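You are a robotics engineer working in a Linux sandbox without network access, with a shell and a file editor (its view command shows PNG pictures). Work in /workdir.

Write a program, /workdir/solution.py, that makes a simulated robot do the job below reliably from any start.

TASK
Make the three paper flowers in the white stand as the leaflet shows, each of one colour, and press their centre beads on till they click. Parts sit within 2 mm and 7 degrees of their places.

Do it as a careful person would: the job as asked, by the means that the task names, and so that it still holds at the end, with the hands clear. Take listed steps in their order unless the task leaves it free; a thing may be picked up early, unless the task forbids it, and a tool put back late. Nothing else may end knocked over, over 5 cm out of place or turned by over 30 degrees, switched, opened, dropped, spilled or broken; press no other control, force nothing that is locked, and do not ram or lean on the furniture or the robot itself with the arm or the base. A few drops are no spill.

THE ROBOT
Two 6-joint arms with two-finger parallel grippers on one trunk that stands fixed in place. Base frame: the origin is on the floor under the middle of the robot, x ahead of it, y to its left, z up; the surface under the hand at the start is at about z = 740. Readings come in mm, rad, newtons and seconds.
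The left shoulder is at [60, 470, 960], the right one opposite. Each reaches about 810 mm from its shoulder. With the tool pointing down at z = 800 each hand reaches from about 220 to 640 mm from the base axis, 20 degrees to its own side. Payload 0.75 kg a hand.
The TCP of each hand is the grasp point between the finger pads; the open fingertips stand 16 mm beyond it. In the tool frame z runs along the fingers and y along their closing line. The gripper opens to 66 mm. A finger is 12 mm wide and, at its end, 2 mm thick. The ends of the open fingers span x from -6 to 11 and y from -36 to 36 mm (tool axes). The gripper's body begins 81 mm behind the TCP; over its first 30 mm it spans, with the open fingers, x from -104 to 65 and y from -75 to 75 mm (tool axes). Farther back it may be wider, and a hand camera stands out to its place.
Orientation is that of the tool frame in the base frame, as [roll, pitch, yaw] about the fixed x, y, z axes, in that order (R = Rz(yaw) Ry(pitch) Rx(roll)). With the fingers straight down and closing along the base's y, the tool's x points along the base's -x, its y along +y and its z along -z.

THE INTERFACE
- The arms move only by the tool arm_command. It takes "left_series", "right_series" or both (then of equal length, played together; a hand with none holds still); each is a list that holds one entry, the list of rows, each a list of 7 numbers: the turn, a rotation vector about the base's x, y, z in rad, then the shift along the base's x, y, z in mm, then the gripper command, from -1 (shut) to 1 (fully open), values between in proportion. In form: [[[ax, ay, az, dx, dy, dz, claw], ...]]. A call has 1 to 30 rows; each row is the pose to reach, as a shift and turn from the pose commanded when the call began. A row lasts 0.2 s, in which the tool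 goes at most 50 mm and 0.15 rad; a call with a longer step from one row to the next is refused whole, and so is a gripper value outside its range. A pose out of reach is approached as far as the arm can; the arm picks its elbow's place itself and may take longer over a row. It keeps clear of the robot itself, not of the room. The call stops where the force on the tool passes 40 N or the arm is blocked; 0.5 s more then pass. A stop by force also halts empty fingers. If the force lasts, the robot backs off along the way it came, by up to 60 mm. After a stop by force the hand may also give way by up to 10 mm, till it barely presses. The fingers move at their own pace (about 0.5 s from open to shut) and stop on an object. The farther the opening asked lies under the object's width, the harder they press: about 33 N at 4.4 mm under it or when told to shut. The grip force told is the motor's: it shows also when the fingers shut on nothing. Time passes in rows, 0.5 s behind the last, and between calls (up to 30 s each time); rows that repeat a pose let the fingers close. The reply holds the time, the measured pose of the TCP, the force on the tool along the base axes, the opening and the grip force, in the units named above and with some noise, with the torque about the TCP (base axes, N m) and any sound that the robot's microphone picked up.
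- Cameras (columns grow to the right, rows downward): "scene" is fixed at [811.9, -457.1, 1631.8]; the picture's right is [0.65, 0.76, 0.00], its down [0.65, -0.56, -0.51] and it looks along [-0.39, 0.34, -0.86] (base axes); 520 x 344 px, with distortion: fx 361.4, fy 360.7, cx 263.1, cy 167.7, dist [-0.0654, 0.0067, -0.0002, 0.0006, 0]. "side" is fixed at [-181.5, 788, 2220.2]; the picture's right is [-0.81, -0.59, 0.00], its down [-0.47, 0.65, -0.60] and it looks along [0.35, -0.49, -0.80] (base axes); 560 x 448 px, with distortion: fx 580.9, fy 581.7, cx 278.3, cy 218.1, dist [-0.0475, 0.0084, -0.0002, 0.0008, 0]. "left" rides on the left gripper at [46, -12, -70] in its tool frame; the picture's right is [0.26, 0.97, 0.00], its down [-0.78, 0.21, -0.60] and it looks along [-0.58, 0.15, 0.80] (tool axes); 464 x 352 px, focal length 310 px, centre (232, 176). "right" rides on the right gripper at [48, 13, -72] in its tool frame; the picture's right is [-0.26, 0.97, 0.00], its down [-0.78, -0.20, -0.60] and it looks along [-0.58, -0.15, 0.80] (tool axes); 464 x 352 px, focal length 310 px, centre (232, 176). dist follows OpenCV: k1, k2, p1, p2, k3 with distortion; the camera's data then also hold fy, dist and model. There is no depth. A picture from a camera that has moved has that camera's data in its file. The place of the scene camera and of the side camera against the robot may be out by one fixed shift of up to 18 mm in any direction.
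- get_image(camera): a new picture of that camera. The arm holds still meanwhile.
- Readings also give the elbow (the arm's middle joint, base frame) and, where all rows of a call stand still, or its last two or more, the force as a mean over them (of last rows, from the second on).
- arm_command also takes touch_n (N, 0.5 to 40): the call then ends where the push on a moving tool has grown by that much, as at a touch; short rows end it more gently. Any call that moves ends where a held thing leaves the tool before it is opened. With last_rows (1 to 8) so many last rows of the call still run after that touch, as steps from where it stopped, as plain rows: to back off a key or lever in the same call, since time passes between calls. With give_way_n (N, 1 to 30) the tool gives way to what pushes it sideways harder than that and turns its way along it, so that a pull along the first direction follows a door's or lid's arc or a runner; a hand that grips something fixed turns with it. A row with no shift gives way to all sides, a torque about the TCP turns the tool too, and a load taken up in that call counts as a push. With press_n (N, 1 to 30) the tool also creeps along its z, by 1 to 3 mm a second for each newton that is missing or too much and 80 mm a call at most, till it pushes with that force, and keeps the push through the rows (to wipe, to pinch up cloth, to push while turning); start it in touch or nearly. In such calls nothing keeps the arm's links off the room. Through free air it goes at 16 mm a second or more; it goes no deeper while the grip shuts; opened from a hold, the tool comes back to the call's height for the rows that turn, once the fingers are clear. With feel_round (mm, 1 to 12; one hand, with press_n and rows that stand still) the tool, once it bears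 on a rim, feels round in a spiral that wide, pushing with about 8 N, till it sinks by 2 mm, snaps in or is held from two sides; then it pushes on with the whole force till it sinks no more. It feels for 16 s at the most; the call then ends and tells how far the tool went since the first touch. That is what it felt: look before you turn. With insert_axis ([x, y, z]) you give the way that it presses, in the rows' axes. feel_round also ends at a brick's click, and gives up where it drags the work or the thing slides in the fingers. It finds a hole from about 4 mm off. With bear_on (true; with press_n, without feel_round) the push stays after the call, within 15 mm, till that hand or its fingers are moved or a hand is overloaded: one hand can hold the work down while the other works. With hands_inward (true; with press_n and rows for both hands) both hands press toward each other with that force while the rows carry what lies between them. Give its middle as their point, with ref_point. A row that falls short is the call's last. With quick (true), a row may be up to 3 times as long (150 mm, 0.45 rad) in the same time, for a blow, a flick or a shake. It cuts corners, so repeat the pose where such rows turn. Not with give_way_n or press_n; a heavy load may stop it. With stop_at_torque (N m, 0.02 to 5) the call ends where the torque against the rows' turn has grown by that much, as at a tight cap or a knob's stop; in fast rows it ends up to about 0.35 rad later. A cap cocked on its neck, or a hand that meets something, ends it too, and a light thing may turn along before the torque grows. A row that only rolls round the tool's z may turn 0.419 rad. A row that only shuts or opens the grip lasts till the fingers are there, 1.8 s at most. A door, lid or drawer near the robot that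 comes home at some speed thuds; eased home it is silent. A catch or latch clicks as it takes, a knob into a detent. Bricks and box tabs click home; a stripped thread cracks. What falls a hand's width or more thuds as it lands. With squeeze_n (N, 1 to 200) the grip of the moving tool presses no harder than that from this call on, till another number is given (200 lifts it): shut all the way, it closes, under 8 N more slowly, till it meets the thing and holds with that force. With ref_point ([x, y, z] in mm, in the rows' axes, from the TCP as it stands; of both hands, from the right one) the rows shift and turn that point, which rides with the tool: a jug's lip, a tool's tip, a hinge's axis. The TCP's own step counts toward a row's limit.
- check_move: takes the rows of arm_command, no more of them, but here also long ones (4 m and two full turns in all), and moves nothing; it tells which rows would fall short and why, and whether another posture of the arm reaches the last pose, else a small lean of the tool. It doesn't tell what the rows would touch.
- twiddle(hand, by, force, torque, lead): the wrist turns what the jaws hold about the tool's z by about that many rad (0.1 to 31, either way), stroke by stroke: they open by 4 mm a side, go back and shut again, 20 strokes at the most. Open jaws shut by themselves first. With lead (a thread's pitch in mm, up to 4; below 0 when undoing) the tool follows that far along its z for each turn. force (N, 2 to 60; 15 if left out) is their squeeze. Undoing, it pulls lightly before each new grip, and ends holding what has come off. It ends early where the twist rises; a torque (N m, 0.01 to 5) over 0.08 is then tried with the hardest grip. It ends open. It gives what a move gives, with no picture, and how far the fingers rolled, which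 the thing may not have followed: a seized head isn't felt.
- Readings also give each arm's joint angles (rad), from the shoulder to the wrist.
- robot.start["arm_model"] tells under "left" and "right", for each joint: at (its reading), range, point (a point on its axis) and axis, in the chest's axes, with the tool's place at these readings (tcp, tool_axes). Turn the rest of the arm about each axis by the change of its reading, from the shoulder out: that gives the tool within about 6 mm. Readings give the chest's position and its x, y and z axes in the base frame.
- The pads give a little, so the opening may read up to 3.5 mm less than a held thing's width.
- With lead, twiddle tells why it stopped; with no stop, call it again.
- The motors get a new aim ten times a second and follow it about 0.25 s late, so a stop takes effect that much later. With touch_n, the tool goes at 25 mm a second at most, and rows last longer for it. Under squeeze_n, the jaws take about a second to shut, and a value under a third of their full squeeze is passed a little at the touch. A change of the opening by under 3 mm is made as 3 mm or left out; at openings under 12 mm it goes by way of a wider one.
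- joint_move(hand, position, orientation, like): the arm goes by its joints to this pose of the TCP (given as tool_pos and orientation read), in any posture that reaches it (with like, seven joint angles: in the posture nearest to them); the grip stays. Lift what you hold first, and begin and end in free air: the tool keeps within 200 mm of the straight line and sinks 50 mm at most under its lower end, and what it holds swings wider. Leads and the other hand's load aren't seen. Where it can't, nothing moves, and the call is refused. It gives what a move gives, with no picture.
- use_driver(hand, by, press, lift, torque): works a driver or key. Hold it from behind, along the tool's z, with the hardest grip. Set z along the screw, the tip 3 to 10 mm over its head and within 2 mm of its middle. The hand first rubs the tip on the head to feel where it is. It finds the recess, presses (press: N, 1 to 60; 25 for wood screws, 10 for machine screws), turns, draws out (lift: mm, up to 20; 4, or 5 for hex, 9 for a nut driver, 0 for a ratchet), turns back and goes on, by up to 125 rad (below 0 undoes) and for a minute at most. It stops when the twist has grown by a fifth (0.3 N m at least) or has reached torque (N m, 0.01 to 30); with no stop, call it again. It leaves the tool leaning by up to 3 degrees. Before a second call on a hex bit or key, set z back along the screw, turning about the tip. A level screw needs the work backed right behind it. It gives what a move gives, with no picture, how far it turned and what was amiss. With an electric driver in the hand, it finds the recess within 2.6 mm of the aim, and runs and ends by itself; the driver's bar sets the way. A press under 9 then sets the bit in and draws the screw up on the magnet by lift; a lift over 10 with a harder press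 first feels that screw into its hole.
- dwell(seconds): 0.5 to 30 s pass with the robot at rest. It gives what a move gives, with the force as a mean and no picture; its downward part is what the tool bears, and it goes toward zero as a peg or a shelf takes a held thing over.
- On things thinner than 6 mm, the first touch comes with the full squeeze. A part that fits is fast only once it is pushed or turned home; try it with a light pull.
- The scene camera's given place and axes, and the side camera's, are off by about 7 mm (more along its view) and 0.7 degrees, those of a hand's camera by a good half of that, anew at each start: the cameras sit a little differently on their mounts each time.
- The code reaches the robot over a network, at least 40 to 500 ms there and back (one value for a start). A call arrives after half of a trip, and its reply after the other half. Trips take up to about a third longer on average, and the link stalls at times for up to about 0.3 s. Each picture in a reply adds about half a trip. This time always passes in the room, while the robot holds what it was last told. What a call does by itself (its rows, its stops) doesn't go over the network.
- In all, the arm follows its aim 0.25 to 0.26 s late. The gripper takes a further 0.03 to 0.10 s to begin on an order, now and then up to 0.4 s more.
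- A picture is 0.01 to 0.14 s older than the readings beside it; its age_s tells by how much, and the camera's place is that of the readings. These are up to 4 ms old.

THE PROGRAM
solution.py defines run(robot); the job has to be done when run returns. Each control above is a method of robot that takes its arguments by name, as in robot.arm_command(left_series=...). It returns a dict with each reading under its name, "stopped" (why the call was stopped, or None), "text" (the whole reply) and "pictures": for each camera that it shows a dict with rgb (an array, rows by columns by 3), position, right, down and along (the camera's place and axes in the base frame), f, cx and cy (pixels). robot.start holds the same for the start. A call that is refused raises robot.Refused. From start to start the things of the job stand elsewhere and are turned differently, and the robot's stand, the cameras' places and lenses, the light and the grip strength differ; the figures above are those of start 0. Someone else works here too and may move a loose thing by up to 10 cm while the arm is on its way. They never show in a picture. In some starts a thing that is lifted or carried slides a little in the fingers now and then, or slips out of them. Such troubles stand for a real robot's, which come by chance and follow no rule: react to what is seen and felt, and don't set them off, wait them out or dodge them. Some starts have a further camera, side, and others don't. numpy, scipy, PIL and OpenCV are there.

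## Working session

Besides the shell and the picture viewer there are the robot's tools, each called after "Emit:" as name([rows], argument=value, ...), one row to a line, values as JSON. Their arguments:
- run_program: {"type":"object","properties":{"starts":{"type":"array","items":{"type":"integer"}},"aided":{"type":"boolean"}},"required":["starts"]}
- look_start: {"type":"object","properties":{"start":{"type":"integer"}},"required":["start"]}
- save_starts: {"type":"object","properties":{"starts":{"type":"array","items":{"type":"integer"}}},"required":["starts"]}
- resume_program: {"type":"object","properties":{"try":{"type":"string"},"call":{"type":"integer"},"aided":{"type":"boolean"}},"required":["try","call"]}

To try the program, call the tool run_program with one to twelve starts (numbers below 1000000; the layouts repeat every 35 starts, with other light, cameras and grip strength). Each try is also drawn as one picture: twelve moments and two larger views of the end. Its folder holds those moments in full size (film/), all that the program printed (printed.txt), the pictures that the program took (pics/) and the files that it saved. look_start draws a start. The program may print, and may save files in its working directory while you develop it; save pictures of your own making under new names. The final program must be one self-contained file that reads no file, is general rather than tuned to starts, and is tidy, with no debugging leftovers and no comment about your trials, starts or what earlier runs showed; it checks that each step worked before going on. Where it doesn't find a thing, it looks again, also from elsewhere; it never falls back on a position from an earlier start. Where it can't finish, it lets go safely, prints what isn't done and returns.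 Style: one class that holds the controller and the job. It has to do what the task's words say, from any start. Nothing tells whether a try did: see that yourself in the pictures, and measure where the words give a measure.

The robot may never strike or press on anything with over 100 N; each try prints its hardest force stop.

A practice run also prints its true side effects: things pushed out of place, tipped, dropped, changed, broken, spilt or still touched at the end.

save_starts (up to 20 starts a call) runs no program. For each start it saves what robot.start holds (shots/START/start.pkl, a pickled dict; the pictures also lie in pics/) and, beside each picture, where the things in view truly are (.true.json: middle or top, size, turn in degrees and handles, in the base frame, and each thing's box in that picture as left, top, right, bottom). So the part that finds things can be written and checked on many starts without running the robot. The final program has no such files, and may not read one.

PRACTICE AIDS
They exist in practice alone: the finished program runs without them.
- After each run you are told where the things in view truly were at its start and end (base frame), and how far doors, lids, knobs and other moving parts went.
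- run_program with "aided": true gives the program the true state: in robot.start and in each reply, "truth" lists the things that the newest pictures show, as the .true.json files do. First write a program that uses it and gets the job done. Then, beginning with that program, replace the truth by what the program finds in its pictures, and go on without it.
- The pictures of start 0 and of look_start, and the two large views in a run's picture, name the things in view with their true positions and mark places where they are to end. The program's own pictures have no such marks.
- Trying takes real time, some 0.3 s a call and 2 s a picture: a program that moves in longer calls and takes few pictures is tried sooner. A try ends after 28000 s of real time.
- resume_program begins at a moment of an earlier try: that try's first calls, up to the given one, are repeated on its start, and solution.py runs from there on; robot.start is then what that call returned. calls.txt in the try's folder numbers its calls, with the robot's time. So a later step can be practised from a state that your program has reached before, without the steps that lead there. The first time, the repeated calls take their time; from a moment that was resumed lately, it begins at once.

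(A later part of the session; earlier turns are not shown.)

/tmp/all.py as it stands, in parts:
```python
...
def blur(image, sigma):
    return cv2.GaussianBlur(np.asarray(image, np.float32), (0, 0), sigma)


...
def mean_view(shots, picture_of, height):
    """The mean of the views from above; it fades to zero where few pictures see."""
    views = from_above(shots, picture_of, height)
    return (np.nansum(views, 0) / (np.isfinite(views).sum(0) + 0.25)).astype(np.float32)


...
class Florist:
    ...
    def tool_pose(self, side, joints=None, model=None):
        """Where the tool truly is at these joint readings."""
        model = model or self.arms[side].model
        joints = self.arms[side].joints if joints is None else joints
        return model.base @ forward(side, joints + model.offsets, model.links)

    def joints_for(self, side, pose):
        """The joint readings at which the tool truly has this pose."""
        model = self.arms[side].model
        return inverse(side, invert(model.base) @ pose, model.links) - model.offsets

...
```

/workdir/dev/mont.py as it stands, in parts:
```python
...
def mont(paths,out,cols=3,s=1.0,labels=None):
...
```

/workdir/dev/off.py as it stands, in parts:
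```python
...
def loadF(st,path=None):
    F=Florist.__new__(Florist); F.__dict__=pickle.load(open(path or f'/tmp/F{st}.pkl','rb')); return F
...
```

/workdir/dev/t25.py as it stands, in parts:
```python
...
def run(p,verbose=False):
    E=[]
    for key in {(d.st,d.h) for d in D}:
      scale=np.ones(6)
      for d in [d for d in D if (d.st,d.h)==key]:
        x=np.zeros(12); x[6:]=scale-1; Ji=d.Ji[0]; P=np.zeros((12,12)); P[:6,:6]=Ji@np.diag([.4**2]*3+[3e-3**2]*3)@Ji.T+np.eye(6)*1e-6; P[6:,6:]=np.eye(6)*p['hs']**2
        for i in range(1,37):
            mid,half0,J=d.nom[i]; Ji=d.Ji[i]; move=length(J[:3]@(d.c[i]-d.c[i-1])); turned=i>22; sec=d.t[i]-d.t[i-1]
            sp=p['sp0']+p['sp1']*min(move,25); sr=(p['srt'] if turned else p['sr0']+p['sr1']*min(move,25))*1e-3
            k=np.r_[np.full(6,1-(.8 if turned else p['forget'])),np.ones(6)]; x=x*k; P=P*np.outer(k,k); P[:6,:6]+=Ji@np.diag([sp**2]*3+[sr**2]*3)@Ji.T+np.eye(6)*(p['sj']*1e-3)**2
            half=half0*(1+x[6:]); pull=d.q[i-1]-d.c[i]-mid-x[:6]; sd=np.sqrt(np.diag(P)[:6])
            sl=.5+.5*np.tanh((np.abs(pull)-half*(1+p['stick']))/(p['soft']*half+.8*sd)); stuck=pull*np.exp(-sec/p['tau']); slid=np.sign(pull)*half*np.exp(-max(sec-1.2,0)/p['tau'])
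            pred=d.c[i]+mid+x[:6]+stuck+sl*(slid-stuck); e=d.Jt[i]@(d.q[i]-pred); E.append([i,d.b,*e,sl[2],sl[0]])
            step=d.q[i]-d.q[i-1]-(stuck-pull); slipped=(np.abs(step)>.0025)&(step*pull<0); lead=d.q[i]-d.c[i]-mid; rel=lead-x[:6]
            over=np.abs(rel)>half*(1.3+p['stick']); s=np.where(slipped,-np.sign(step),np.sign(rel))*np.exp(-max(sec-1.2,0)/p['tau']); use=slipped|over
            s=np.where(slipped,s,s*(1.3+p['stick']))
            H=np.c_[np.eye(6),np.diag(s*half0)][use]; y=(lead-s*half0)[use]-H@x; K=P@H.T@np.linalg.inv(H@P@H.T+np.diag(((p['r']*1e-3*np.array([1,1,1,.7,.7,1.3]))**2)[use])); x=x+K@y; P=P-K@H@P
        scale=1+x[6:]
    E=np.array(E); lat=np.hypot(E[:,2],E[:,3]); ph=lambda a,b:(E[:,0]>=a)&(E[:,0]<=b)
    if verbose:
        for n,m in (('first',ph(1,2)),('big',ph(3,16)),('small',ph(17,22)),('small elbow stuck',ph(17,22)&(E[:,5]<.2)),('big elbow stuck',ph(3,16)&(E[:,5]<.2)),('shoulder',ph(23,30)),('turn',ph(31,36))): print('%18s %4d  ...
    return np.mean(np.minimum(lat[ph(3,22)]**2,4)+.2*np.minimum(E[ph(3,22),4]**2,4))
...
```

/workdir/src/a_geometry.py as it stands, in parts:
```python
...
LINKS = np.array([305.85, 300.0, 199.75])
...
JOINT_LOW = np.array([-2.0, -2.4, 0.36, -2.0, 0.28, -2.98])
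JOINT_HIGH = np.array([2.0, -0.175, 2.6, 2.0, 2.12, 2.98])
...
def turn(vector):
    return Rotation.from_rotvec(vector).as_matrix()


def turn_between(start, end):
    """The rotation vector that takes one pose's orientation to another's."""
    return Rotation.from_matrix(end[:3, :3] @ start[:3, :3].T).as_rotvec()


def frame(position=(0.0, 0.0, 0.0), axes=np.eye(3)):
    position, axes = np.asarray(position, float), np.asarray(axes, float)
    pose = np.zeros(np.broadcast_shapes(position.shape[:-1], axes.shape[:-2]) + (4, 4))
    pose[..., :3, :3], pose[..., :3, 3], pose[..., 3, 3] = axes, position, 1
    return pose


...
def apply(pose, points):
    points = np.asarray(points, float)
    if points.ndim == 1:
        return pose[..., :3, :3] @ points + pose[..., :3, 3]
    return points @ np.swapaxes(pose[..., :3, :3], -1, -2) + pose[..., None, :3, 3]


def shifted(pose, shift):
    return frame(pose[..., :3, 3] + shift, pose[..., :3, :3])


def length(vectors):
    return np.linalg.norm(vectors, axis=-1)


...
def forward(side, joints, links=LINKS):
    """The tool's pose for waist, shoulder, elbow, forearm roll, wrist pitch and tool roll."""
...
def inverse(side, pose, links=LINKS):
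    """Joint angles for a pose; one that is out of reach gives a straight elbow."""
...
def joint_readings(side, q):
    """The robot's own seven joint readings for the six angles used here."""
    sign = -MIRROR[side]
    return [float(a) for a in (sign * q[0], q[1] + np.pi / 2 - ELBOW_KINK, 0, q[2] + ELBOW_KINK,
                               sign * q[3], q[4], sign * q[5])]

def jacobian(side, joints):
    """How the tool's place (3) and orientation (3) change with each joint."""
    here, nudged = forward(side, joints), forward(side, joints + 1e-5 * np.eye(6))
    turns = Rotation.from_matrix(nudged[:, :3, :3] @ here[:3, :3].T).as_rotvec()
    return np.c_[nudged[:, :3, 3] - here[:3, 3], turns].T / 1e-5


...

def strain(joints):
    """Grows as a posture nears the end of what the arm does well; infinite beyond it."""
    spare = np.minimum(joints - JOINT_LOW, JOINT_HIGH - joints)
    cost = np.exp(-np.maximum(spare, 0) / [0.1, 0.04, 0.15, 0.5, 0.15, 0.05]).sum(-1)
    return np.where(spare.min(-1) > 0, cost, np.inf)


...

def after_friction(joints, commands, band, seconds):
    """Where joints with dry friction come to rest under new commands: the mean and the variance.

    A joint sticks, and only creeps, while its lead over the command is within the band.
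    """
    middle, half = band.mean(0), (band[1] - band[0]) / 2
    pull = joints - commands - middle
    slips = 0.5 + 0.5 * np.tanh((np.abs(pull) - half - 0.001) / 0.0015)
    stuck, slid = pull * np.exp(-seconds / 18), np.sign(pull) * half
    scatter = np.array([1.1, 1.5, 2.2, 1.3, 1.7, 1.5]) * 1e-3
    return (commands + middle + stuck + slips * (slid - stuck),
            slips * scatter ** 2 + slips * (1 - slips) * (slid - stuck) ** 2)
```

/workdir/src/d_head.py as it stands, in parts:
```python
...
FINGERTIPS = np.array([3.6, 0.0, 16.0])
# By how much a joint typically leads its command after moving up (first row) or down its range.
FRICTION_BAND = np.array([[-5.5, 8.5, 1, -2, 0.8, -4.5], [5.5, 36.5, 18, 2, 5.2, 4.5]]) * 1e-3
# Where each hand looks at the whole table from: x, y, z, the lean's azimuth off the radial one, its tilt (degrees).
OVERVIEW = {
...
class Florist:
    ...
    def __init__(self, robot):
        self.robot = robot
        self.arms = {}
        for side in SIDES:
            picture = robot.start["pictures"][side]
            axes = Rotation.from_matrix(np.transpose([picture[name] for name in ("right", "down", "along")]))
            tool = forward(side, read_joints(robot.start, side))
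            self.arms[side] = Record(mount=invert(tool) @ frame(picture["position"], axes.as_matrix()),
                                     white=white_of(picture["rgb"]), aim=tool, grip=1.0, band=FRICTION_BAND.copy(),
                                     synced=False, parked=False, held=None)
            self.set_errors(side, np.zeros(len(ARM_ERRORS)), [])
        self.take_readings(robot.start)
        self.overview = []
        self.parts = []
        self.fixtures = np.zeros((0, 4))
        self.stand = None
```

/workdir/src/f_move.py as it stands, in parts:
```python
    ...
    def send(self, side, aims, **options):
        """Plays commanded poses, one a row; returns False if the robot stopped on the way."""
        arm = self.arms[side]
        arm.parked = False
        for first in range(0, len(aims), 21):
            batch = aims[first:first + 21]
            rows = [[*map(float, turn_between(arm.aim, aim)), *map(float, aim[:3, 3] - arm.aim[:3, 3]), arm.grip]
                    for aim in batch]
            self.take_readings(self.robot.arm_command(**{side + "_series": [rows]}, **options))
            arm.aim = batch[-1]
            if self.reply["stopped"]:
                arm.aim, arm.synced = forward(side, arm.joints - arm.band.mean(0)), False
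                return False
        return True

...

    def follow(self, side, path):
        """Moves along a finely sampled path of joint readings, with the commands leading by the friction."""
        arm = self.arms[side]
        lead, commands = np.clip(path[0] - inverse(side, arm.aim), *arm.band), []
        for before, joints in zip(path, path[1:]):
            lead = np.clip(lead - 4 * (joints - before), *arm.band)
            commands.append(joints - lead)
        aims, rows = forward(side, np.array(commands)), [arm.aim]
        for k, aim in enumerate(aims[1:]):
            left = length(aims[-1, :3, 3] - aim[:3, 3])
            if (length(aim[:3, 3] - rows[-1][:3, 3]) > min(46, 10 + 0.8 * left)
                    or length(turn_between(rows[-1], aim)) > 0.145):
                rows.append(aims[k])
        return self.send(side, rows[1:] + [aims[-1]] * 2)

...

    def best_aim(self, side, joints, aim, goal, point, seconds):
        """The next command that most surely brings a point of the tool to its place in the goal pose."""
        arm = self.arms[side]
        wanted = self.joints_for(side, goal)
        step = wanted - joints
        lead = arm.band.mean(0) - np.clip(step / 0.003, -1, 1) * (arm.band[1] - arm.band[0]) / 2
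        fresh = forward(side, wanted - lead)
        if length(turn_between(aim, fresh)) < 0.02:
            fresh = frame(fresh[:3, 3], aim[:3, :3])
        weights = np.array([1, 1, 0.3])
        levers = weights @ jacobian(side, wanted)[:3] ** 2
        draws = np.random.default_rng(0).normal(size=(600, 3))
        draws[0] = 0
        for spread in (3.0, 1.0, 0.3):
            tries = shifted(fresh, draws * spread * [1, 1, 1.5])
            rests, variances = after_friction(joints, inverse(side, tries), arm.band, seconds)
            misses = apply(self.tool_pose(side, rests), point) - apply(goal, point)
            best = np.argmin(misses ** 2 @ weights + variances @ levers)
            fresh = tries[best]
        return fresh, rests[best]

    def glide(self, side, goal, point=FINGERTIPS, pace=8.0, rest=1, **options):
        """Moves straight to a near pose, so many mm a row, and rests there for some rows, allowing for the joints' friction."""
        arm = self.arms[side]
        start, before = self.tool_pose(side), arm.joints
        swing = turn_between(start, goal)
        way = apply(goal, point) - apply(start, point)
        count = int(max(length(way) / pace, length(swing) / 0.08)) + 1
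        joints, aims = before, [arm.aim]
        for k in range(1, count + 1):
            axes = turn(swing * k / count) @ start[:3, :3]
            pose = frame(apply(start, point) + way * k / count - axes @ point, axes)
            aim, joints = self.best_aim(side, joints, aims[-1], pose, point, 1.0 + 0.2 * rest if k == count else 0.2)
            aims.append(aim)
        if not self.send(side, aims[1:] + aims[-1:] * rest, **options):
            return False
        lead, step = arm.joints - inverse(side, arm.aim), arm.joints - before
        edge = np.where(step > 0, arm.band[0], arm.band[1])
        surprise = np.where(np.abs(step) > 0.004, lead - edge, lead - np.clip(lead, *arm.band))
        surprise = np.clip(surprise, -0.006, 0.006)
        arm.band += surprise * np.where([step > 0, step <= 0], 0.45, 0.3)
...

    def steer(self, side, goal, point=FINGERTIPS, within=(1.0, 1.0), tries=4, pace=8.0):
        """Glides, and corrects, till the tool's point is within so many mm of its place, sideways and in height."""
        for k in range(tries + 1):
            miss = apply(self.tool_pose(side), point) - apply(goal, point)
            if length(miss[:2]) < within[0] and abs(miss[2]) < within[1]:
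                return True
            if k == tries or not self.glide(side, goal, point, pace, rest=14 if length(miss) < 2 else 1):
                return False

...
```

```bash
cd /workdir; cat > dev/t26.py <<'E'
src=open('/workdir/dev/t25.py').read(); exec(src[:src.index('P0=dict')])
P0=dict(g=.25,gh=.05,stick=.15,soft=.2,s0=1.,tau=20,keep=.3,forget=.05,thr=2.5)
def run(p,verbose=False):
    E=[]
    for key in {(d.st,d.h) for d in D}:
      scale=np.ones(6)
      for d in [d for d in D if (d.st,d.h)==key]:
        x=np.zeros(6)
        for i in range(1,37):
            mid,half0,J=d.nom[i]; turned=i>22; sec=d.t[i]-d.t[i-1]; x=x*(p['keep'] if turned else 1-p['forget'])
            half=half0*scale; pull=d.q[i-1]-d.c[i]-mid-x
            sl=.5+.5*np.tanh((np.abs(pull)-half*(1+p['stick']))/(p['soft']*half+p['s0']*1e-3)); stuck=pull*np.exp(-sec/p['tau']); slid=np.sign(pull)*half*np.exp(-max(sec-1.2,0)/p['tau'])
            pred=d.c[i]+mid+x+stuck+sl*(slid-stuck); e=d.Jt[i]@(d.q[i]-pred); E.append([i,d.b,*e,sl[2],sl[0]])
            sur=np.clip(d.q[i]-pred,-.008,.008); x=x+p['g']*sur; scale=scale+p['gh']*sur*np.sign(pull)*sl/half0
    E=np.array(E); lat=np.hypot(E[:,2],E[:,3]); ph=lambda a,b:(E[:,0]>=a)&(E[:,0]<=b)
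    if verbose:
        for n,m in (('first',ph(1,2)),('big',ph(3,16)),('small',ph(17,22)),('small elbow stuck',ph(17,22)&(E[:,5]<.2)),('shoulder',ph(23,30)),('turn',ph(31,36))): print('%18s %4d lat rms %.2f p95 %.2f max %.2f z rms %.2f'%(n,m.sum(),np.sqrt(np.mean(lat[m]**2)),np.percentile(lat[m],95),lat[m].max(),np.sqrt(np.mean(np.minimum(E[m,4]**2,9)))), E[m,2:4].std(0))
    return np.mean(np.minimum(lat[ph(3,16)]**2,4)+.2*np.minimum(E[ph(3,16),4]**2,4))+2*np.mean(np.minimum(lat[ph(17,22)]**2,4))
p=dict(P0); print(run(p,True))
for it in range(3):
  for k in p: p[k]=min((p[k]*f for f in (.5,.75,1,1.4,2)),key=lambda v:run({**p,k:v}))
  print({k:round(v,3) for k,v in p.items()},run(p))
run(p,True); run({**p,'g':0,'gh':0},True)
E
time python3 dev/t26.py
```

```text
             first   80 lat rms 0.81 p95 1.36 max 2.15 z rms 0.95 [0.58 0.56]
               big  560 lat rms 0.75 p95 1.32 max 3.09 z rms 0.80 [0.54 0.52]
             small  240 lat rms 0.42 p95 0.80 max 1.29 z rms 0.57 [0.34 0.24]
 small elbow stuck  133 lat rms 0.34 p95 0.63 max 0.89 z rms 0.49 [0.26 0.2 ]
          shoulder  320 lat rms 0.72 p95 1.39 max 2.08 z rms 0.91 [0.57 0.44]
              turn  240 lat rms 0.87 p95 1.53 max 2.55 z rms 1.00 [0.65 0.57]
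1.0134013136389044
{'g': 0.188, 'gh': 0.038, 'stick': 0.21, 'soft': 0.1, 's0': 1.4, 'tau': 20, 'keep': 0.6, 'forget': 0.07, 'thr': 1.25} 1.0036097743589754
{'g': 0.262, 'gh': 0.038, 'stick': 0.21, 'soft': 0.05, 's0': 1.4, 'tau': 20, 'keep': 0.84, 'forget': 0.098, 'thr': 0.625} 0.9912531783426386
{'g': 0.262, 'gh': 0.038, 'stick': 0.21, 'soft': 0.05, 's0': 1.4, 'tau': 20, 'keep': 0.84, 'forget': 0.098, 'thr': 0.312} 0.9912531783426386
             first   80 lat rms 0.81 p95 1.36 max 2.17 z rms 0.94 [0.57 0.57]
               big  560 lat rms 0.75 p95 1.32 max 3.10 z rms 0.80 [0.54 0.52]
             small  240 lat rms 0.41 p95 0.80 max 1.33 z rms 0.56 [0.33 0.23]
 small elbow stuck  157 lat rms 0.34 p95 0.64 max 0.86 z rms 0.49 [0.27 0.19]
          shoulder  320 lat rms 0.74 p95 1.40 max 2.12 z rms 0.88 [0.58 0.45]
              turn  240 lat rms 0.86 p95 1.50 max 2.50 z rms 1.01 [0.65 0.56]
             first   80 lat rms 0.86 p95 1.49 max 2.04 z rms 0.95 [0.61 0.6 ]
               big  560 lat rms 0.86 p95 1.53 max 2.68 z rms 0.92 [0.61 0.59]
             small  240 lat rms 0.56 p95 1.08 max 1.92 z rms 0.72 [0.41 0.35]
 small elbow stuck  150 lat rms 0.50 p95 1.01 max 1.92 z rms 0.58 [0.36 0.32]
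          shoulder  320 lat rms 0.72 p95 1.37 max 2.06 z rms 0.97 [0.57 0.43]
              turn  240 lat rms 0.95 p95 1.63 max 2.08 z rms 1.02 [0.7  0.63]
real	0m7.021s
user	0m6.838s
sys	0m0.108s
```

```bash
cd /workdir
python3 - <<'E'
s=open('src/a_geometry.py').read()
a=s.index('def after_friction(')
s=s[:a]+'''def joint_loads(side, joints):
    """By how much the arm's weight makes each joint lead its command, and how much friction can add or take."""
    fore = LINKS[1] * np.cos(joints[1] + joints[2])
    wrist = fore + LINKS[0] * np.cos(joints[1])
    sag = [0, 0.0366 * wrist, 0.0247 * fore, 0, 0, 0] - jacobian(side, joints)[2] * [0, 0.0052, 0.0106, 0.032, 0.0233, 0]
    return sag / 1000, np.array([4.5, 2.7 + 0.0208 * wrist, 8.2, 2.0, 2.1, 4.8]) / 1000


def after_friction(joints, commands, band, seconds):
    """Where joints with dry friction come to rest under new commands: the mean and the variance.

    A joint sticks, and only creeps, while its lead over the command is within the band.
    """
    middle, half = band.mean(0), (band[1] - band[0]) / 2
    pull = joints - commands - middle
    slips = 0.5 + 0.5 * np.tanh((np.abs(pull) - 1.2 * half) / (0.05 * half + 0.0014))
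    stuck, slid = pull * np.exp(-seconds / 20), np.sign(pull) * half * np.exp(-max(seconds - 1.2, 0) / 20)
    scatter = np.array([1.1, 1.5, 2.2, 1.0, 1.2, 1.5]) / 1000
    return (commands + middle + stuck + slips * (slid - stuck),
            slips * scatter ** 2 + slips * (1 - slips) * (slid - stuck) ** 2)
'''
s=s.replace('''def strain(joints):
    """Grows as a posture nears the end of what the arm does well; infinite beyond it."""
    spare = np.minimum(joints - JOINT_LOW, JOINT_HIGH - joints)
''','''def strain(joints, slack=0.0):
    """Grows as a posture nears the end of what the arm does well; infinite beyond it and the slack."""
    spare = np.minimum(joints - JOINT_LOW, JOINT_HIGH - joints) + slack
''')
s=s.replace("sign * q[5])]\n\ndef jac","sign * q[5])]\n\n\ndef jac")
open('src/a_geometry.py','w').write(s)

s=open('src/d_head.py').read()
a=s.index('# By how much a joint typically'); b=s.index('# Where each hand looks')
s=s[:a]+s[b:]
s=s.replace("grip=1.0, band=FRICTION_BAND.copy(),\n                                     synced=False, parked=False, held=None)","grip=1.0, bias=np.zeros(6),\n                                     roughness=np.ones(6), synced=False, parked=False, held=None, shot=None)")
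open('src/d_head.py','w').write(s)

s=open('src/f_move.py').read()
s=s.replace("forward(side, arm.joints - arm.band.mean(0)), False","forward(side, arm.joints - self.band(side, arm.joints).mean(0)), False")
s=s.replace('''    def follow(self, side, path):''','''    def band(self, side, joints):
        """The least and the most by which each joint at rest leads its command."""
        arm, (sag, friction) = self.arms[side], joint_loads(side, joints)
        return sag + arm.bias + np.outer([-1, 1], friction * arm.roughness)

    def follow(self, side, path):''')
s=s.replace('''        lead, commands = np.clip(path[0] - inverse(side, arm.aim), *arm.band), []
        for before, joints in zip(path, path[1:]):
            lead = np.clip(lead - 4 * (joints - before), *arm.band)
''','''        bands = np.linspace(self.band(side, path[0]), self.band(side, path[-1]), len(path) - 1)
        lead, commands = path[0] - inverse(side, arm.aim), []
        for before, joints, band in zip(path, path[1:], bands):
            lead = np.clip(lead - 4 * (joints - before), *band)
''')
a=s.index('    def best_aim('); b=s.index('    def steer(')
s=s[:a]+'''    def best_aim(self, side, joints, aim, goal, point, seconds):
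        """The next command that most surely brings a point of the tool to its place in the goal pose.

        Small turns only unsettle the wrist, so the command keeps its orientation if that is nearly right.
        """
        wanted = self.joints_for(side, goal)
        band, step = self.band(side, wanted), wanted - joints
        fresh = forward(side, wanted - band.mean(0) + np.clip(step / 0.004, -1, 1) * (band[1] - band[0]) / 2)
        if length(turn_between(aim, fresh)) < (0.02 if length(step) > 0.04 else 0.05):
            fresh = frame(fresh[:3, 3], aim[:3, :3])
        weights = np.array([1, 1, 0.3])
        levers = weights @ jacobian(side, wanted)[:3] ** 2
        draws = np.random.default_rng(0).normal(size=(600, 3))
        draws[0] = 0
        for spread in (3.0, 1.0, 0.3):
            tries = shifted(fresh, draws * spread * [1, 1, 1.5])
            rests, variances = after_friction(joints, inverse(side, tries), band, seconds)
            misses = apply(self.tool_pose(side, rests), point) - apply(goal, point)
            best = np.argmin(misses ** 2 @ weights + variances @ levers)
            fresh = tries[best]
        return fresh, rests[best]

    def glide(self, side, goal, point=FINGERTIPS, pace=8.0, rest=1):
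        """Moves straight to a near pose, so many mm a row, rests there for some rows, and learns from the outcome."""
        arm = self.arms[side]
        start, before = self.tool_pose(side), arm.joints
        swing = turn_between(start, goal)
        way = apply(goal, point) - apply(start, point)
        count = int(max(length(way) / pace, length(swing) / 0.08)) + 1
        joints, aims = before, [arm.aim]
        arm.bias *= 0.9
        for k in range(1, count + 1):
            axes = turn(swing * k / count) @ start[:3, :3]
            pose = frame(apply(start, point) + way * k / count - axes @ point, axes)
            aim, joints = self.best_aim(side, joints, aims[-1], pose, point, 1.0 + 0.2 * rest if k == count else 0.2)
            aims.append(aim)
        if not self.send(side, aims[1:] + aims[-1:] * rest):
            return False
        surprise, step = np.clip(arm.joints - joints, -0.008, 0.008), arm.joints - before
        arm.bias += 0.26 * surprise
        dragged = -np.sign(step) * (np.abs(step) > 0.003) * surprise / joint_loads(side, joints)[1]
        arm.roughness = np.clip(arm.roughness + 0.04 * dragged, 0.7, 1.4)
        return True

'''+s[b:]
open('src/f_move.py','w').write(s)
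E
grep -n "band" src/*.py | head -30; cat > dev/t27.py <<'E'
exec(open('/workdir/dev/off.py').read())
ims=[]
for st in (0,8,26,33,1,14):
    F=loadF(st,f'states/G{st}.pkl')
    col=np.dstack([mean_view(F.overview,lambda s:s.image[...,c],744) for c in (2,1,0)])
    def busy(shot):
        logs=np.log(blur(shot.image,1.0)+.03); g=np.sqrt((np.array(np.gradient(logs,axis=(0,1)))**2).sum((0,3))); return np.minimum(g/.08,1)
    b=mean_view(F.overview,lambda s:1-busy(s),744)
    im=(np.clip(col*.85,0,1)*255).astype(np.uint8); im2=cv2.cvtColor((b*255).astype(np.uint8),cv2.COLOR_GRAY2BGR); im2[b<.6,2]=255
    for i in (im,im2):
        for y in (470,-470): cv2.circle(i,(int((y+560)/2),int((60-200)/2)),330,(255,0,0),1)
    ims+=[im[::-1,::-1],im2[::-1,::-1]]
mont(ims,'view/a.png',4,.75)
E
python3 dev/t27.py
```

```text
src/a_geometry.py:161:def after_friction(joints, commands, band, seconds):
src/a_geometry.py:164:    A joint sticks, and only creeps, while its lead over the command is within the band.
src/a_geometry.py:166:    middle, half = band.mean(0), (band[1] - band[0]) / 2
src/f_move.py:19:                arm.aim, arm.synced = forward(side, arm.joints - self.band(side, arm.joints).mean(0)), False
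src/f_move.py:34:    def band(self, side, joints):
src/f_move.py:42:        bands = np.linspace(self.band(side, path[0]), self.band(side, path[-1]), len(path) - 1)
src/f_move.py:44:        for before, joints, band in zip(path, path[1:], bands):
src/f_move.py:45:            lead = np.clip(lead - 4 * (joints - before), *band)
src/f_move.py:106:        band, step = self.band(side, wanted), wanted - joints
src/f_move.py:107:        fresh = forward(side, wanted - band.mean(0) + np.clip(step / 0.004, -1, 1) * (band[1] - band[0]) / 2)
src/f_move.py:116:            rests, variances = after_friction(joints, inverse(side, tries), band, seconds)
```

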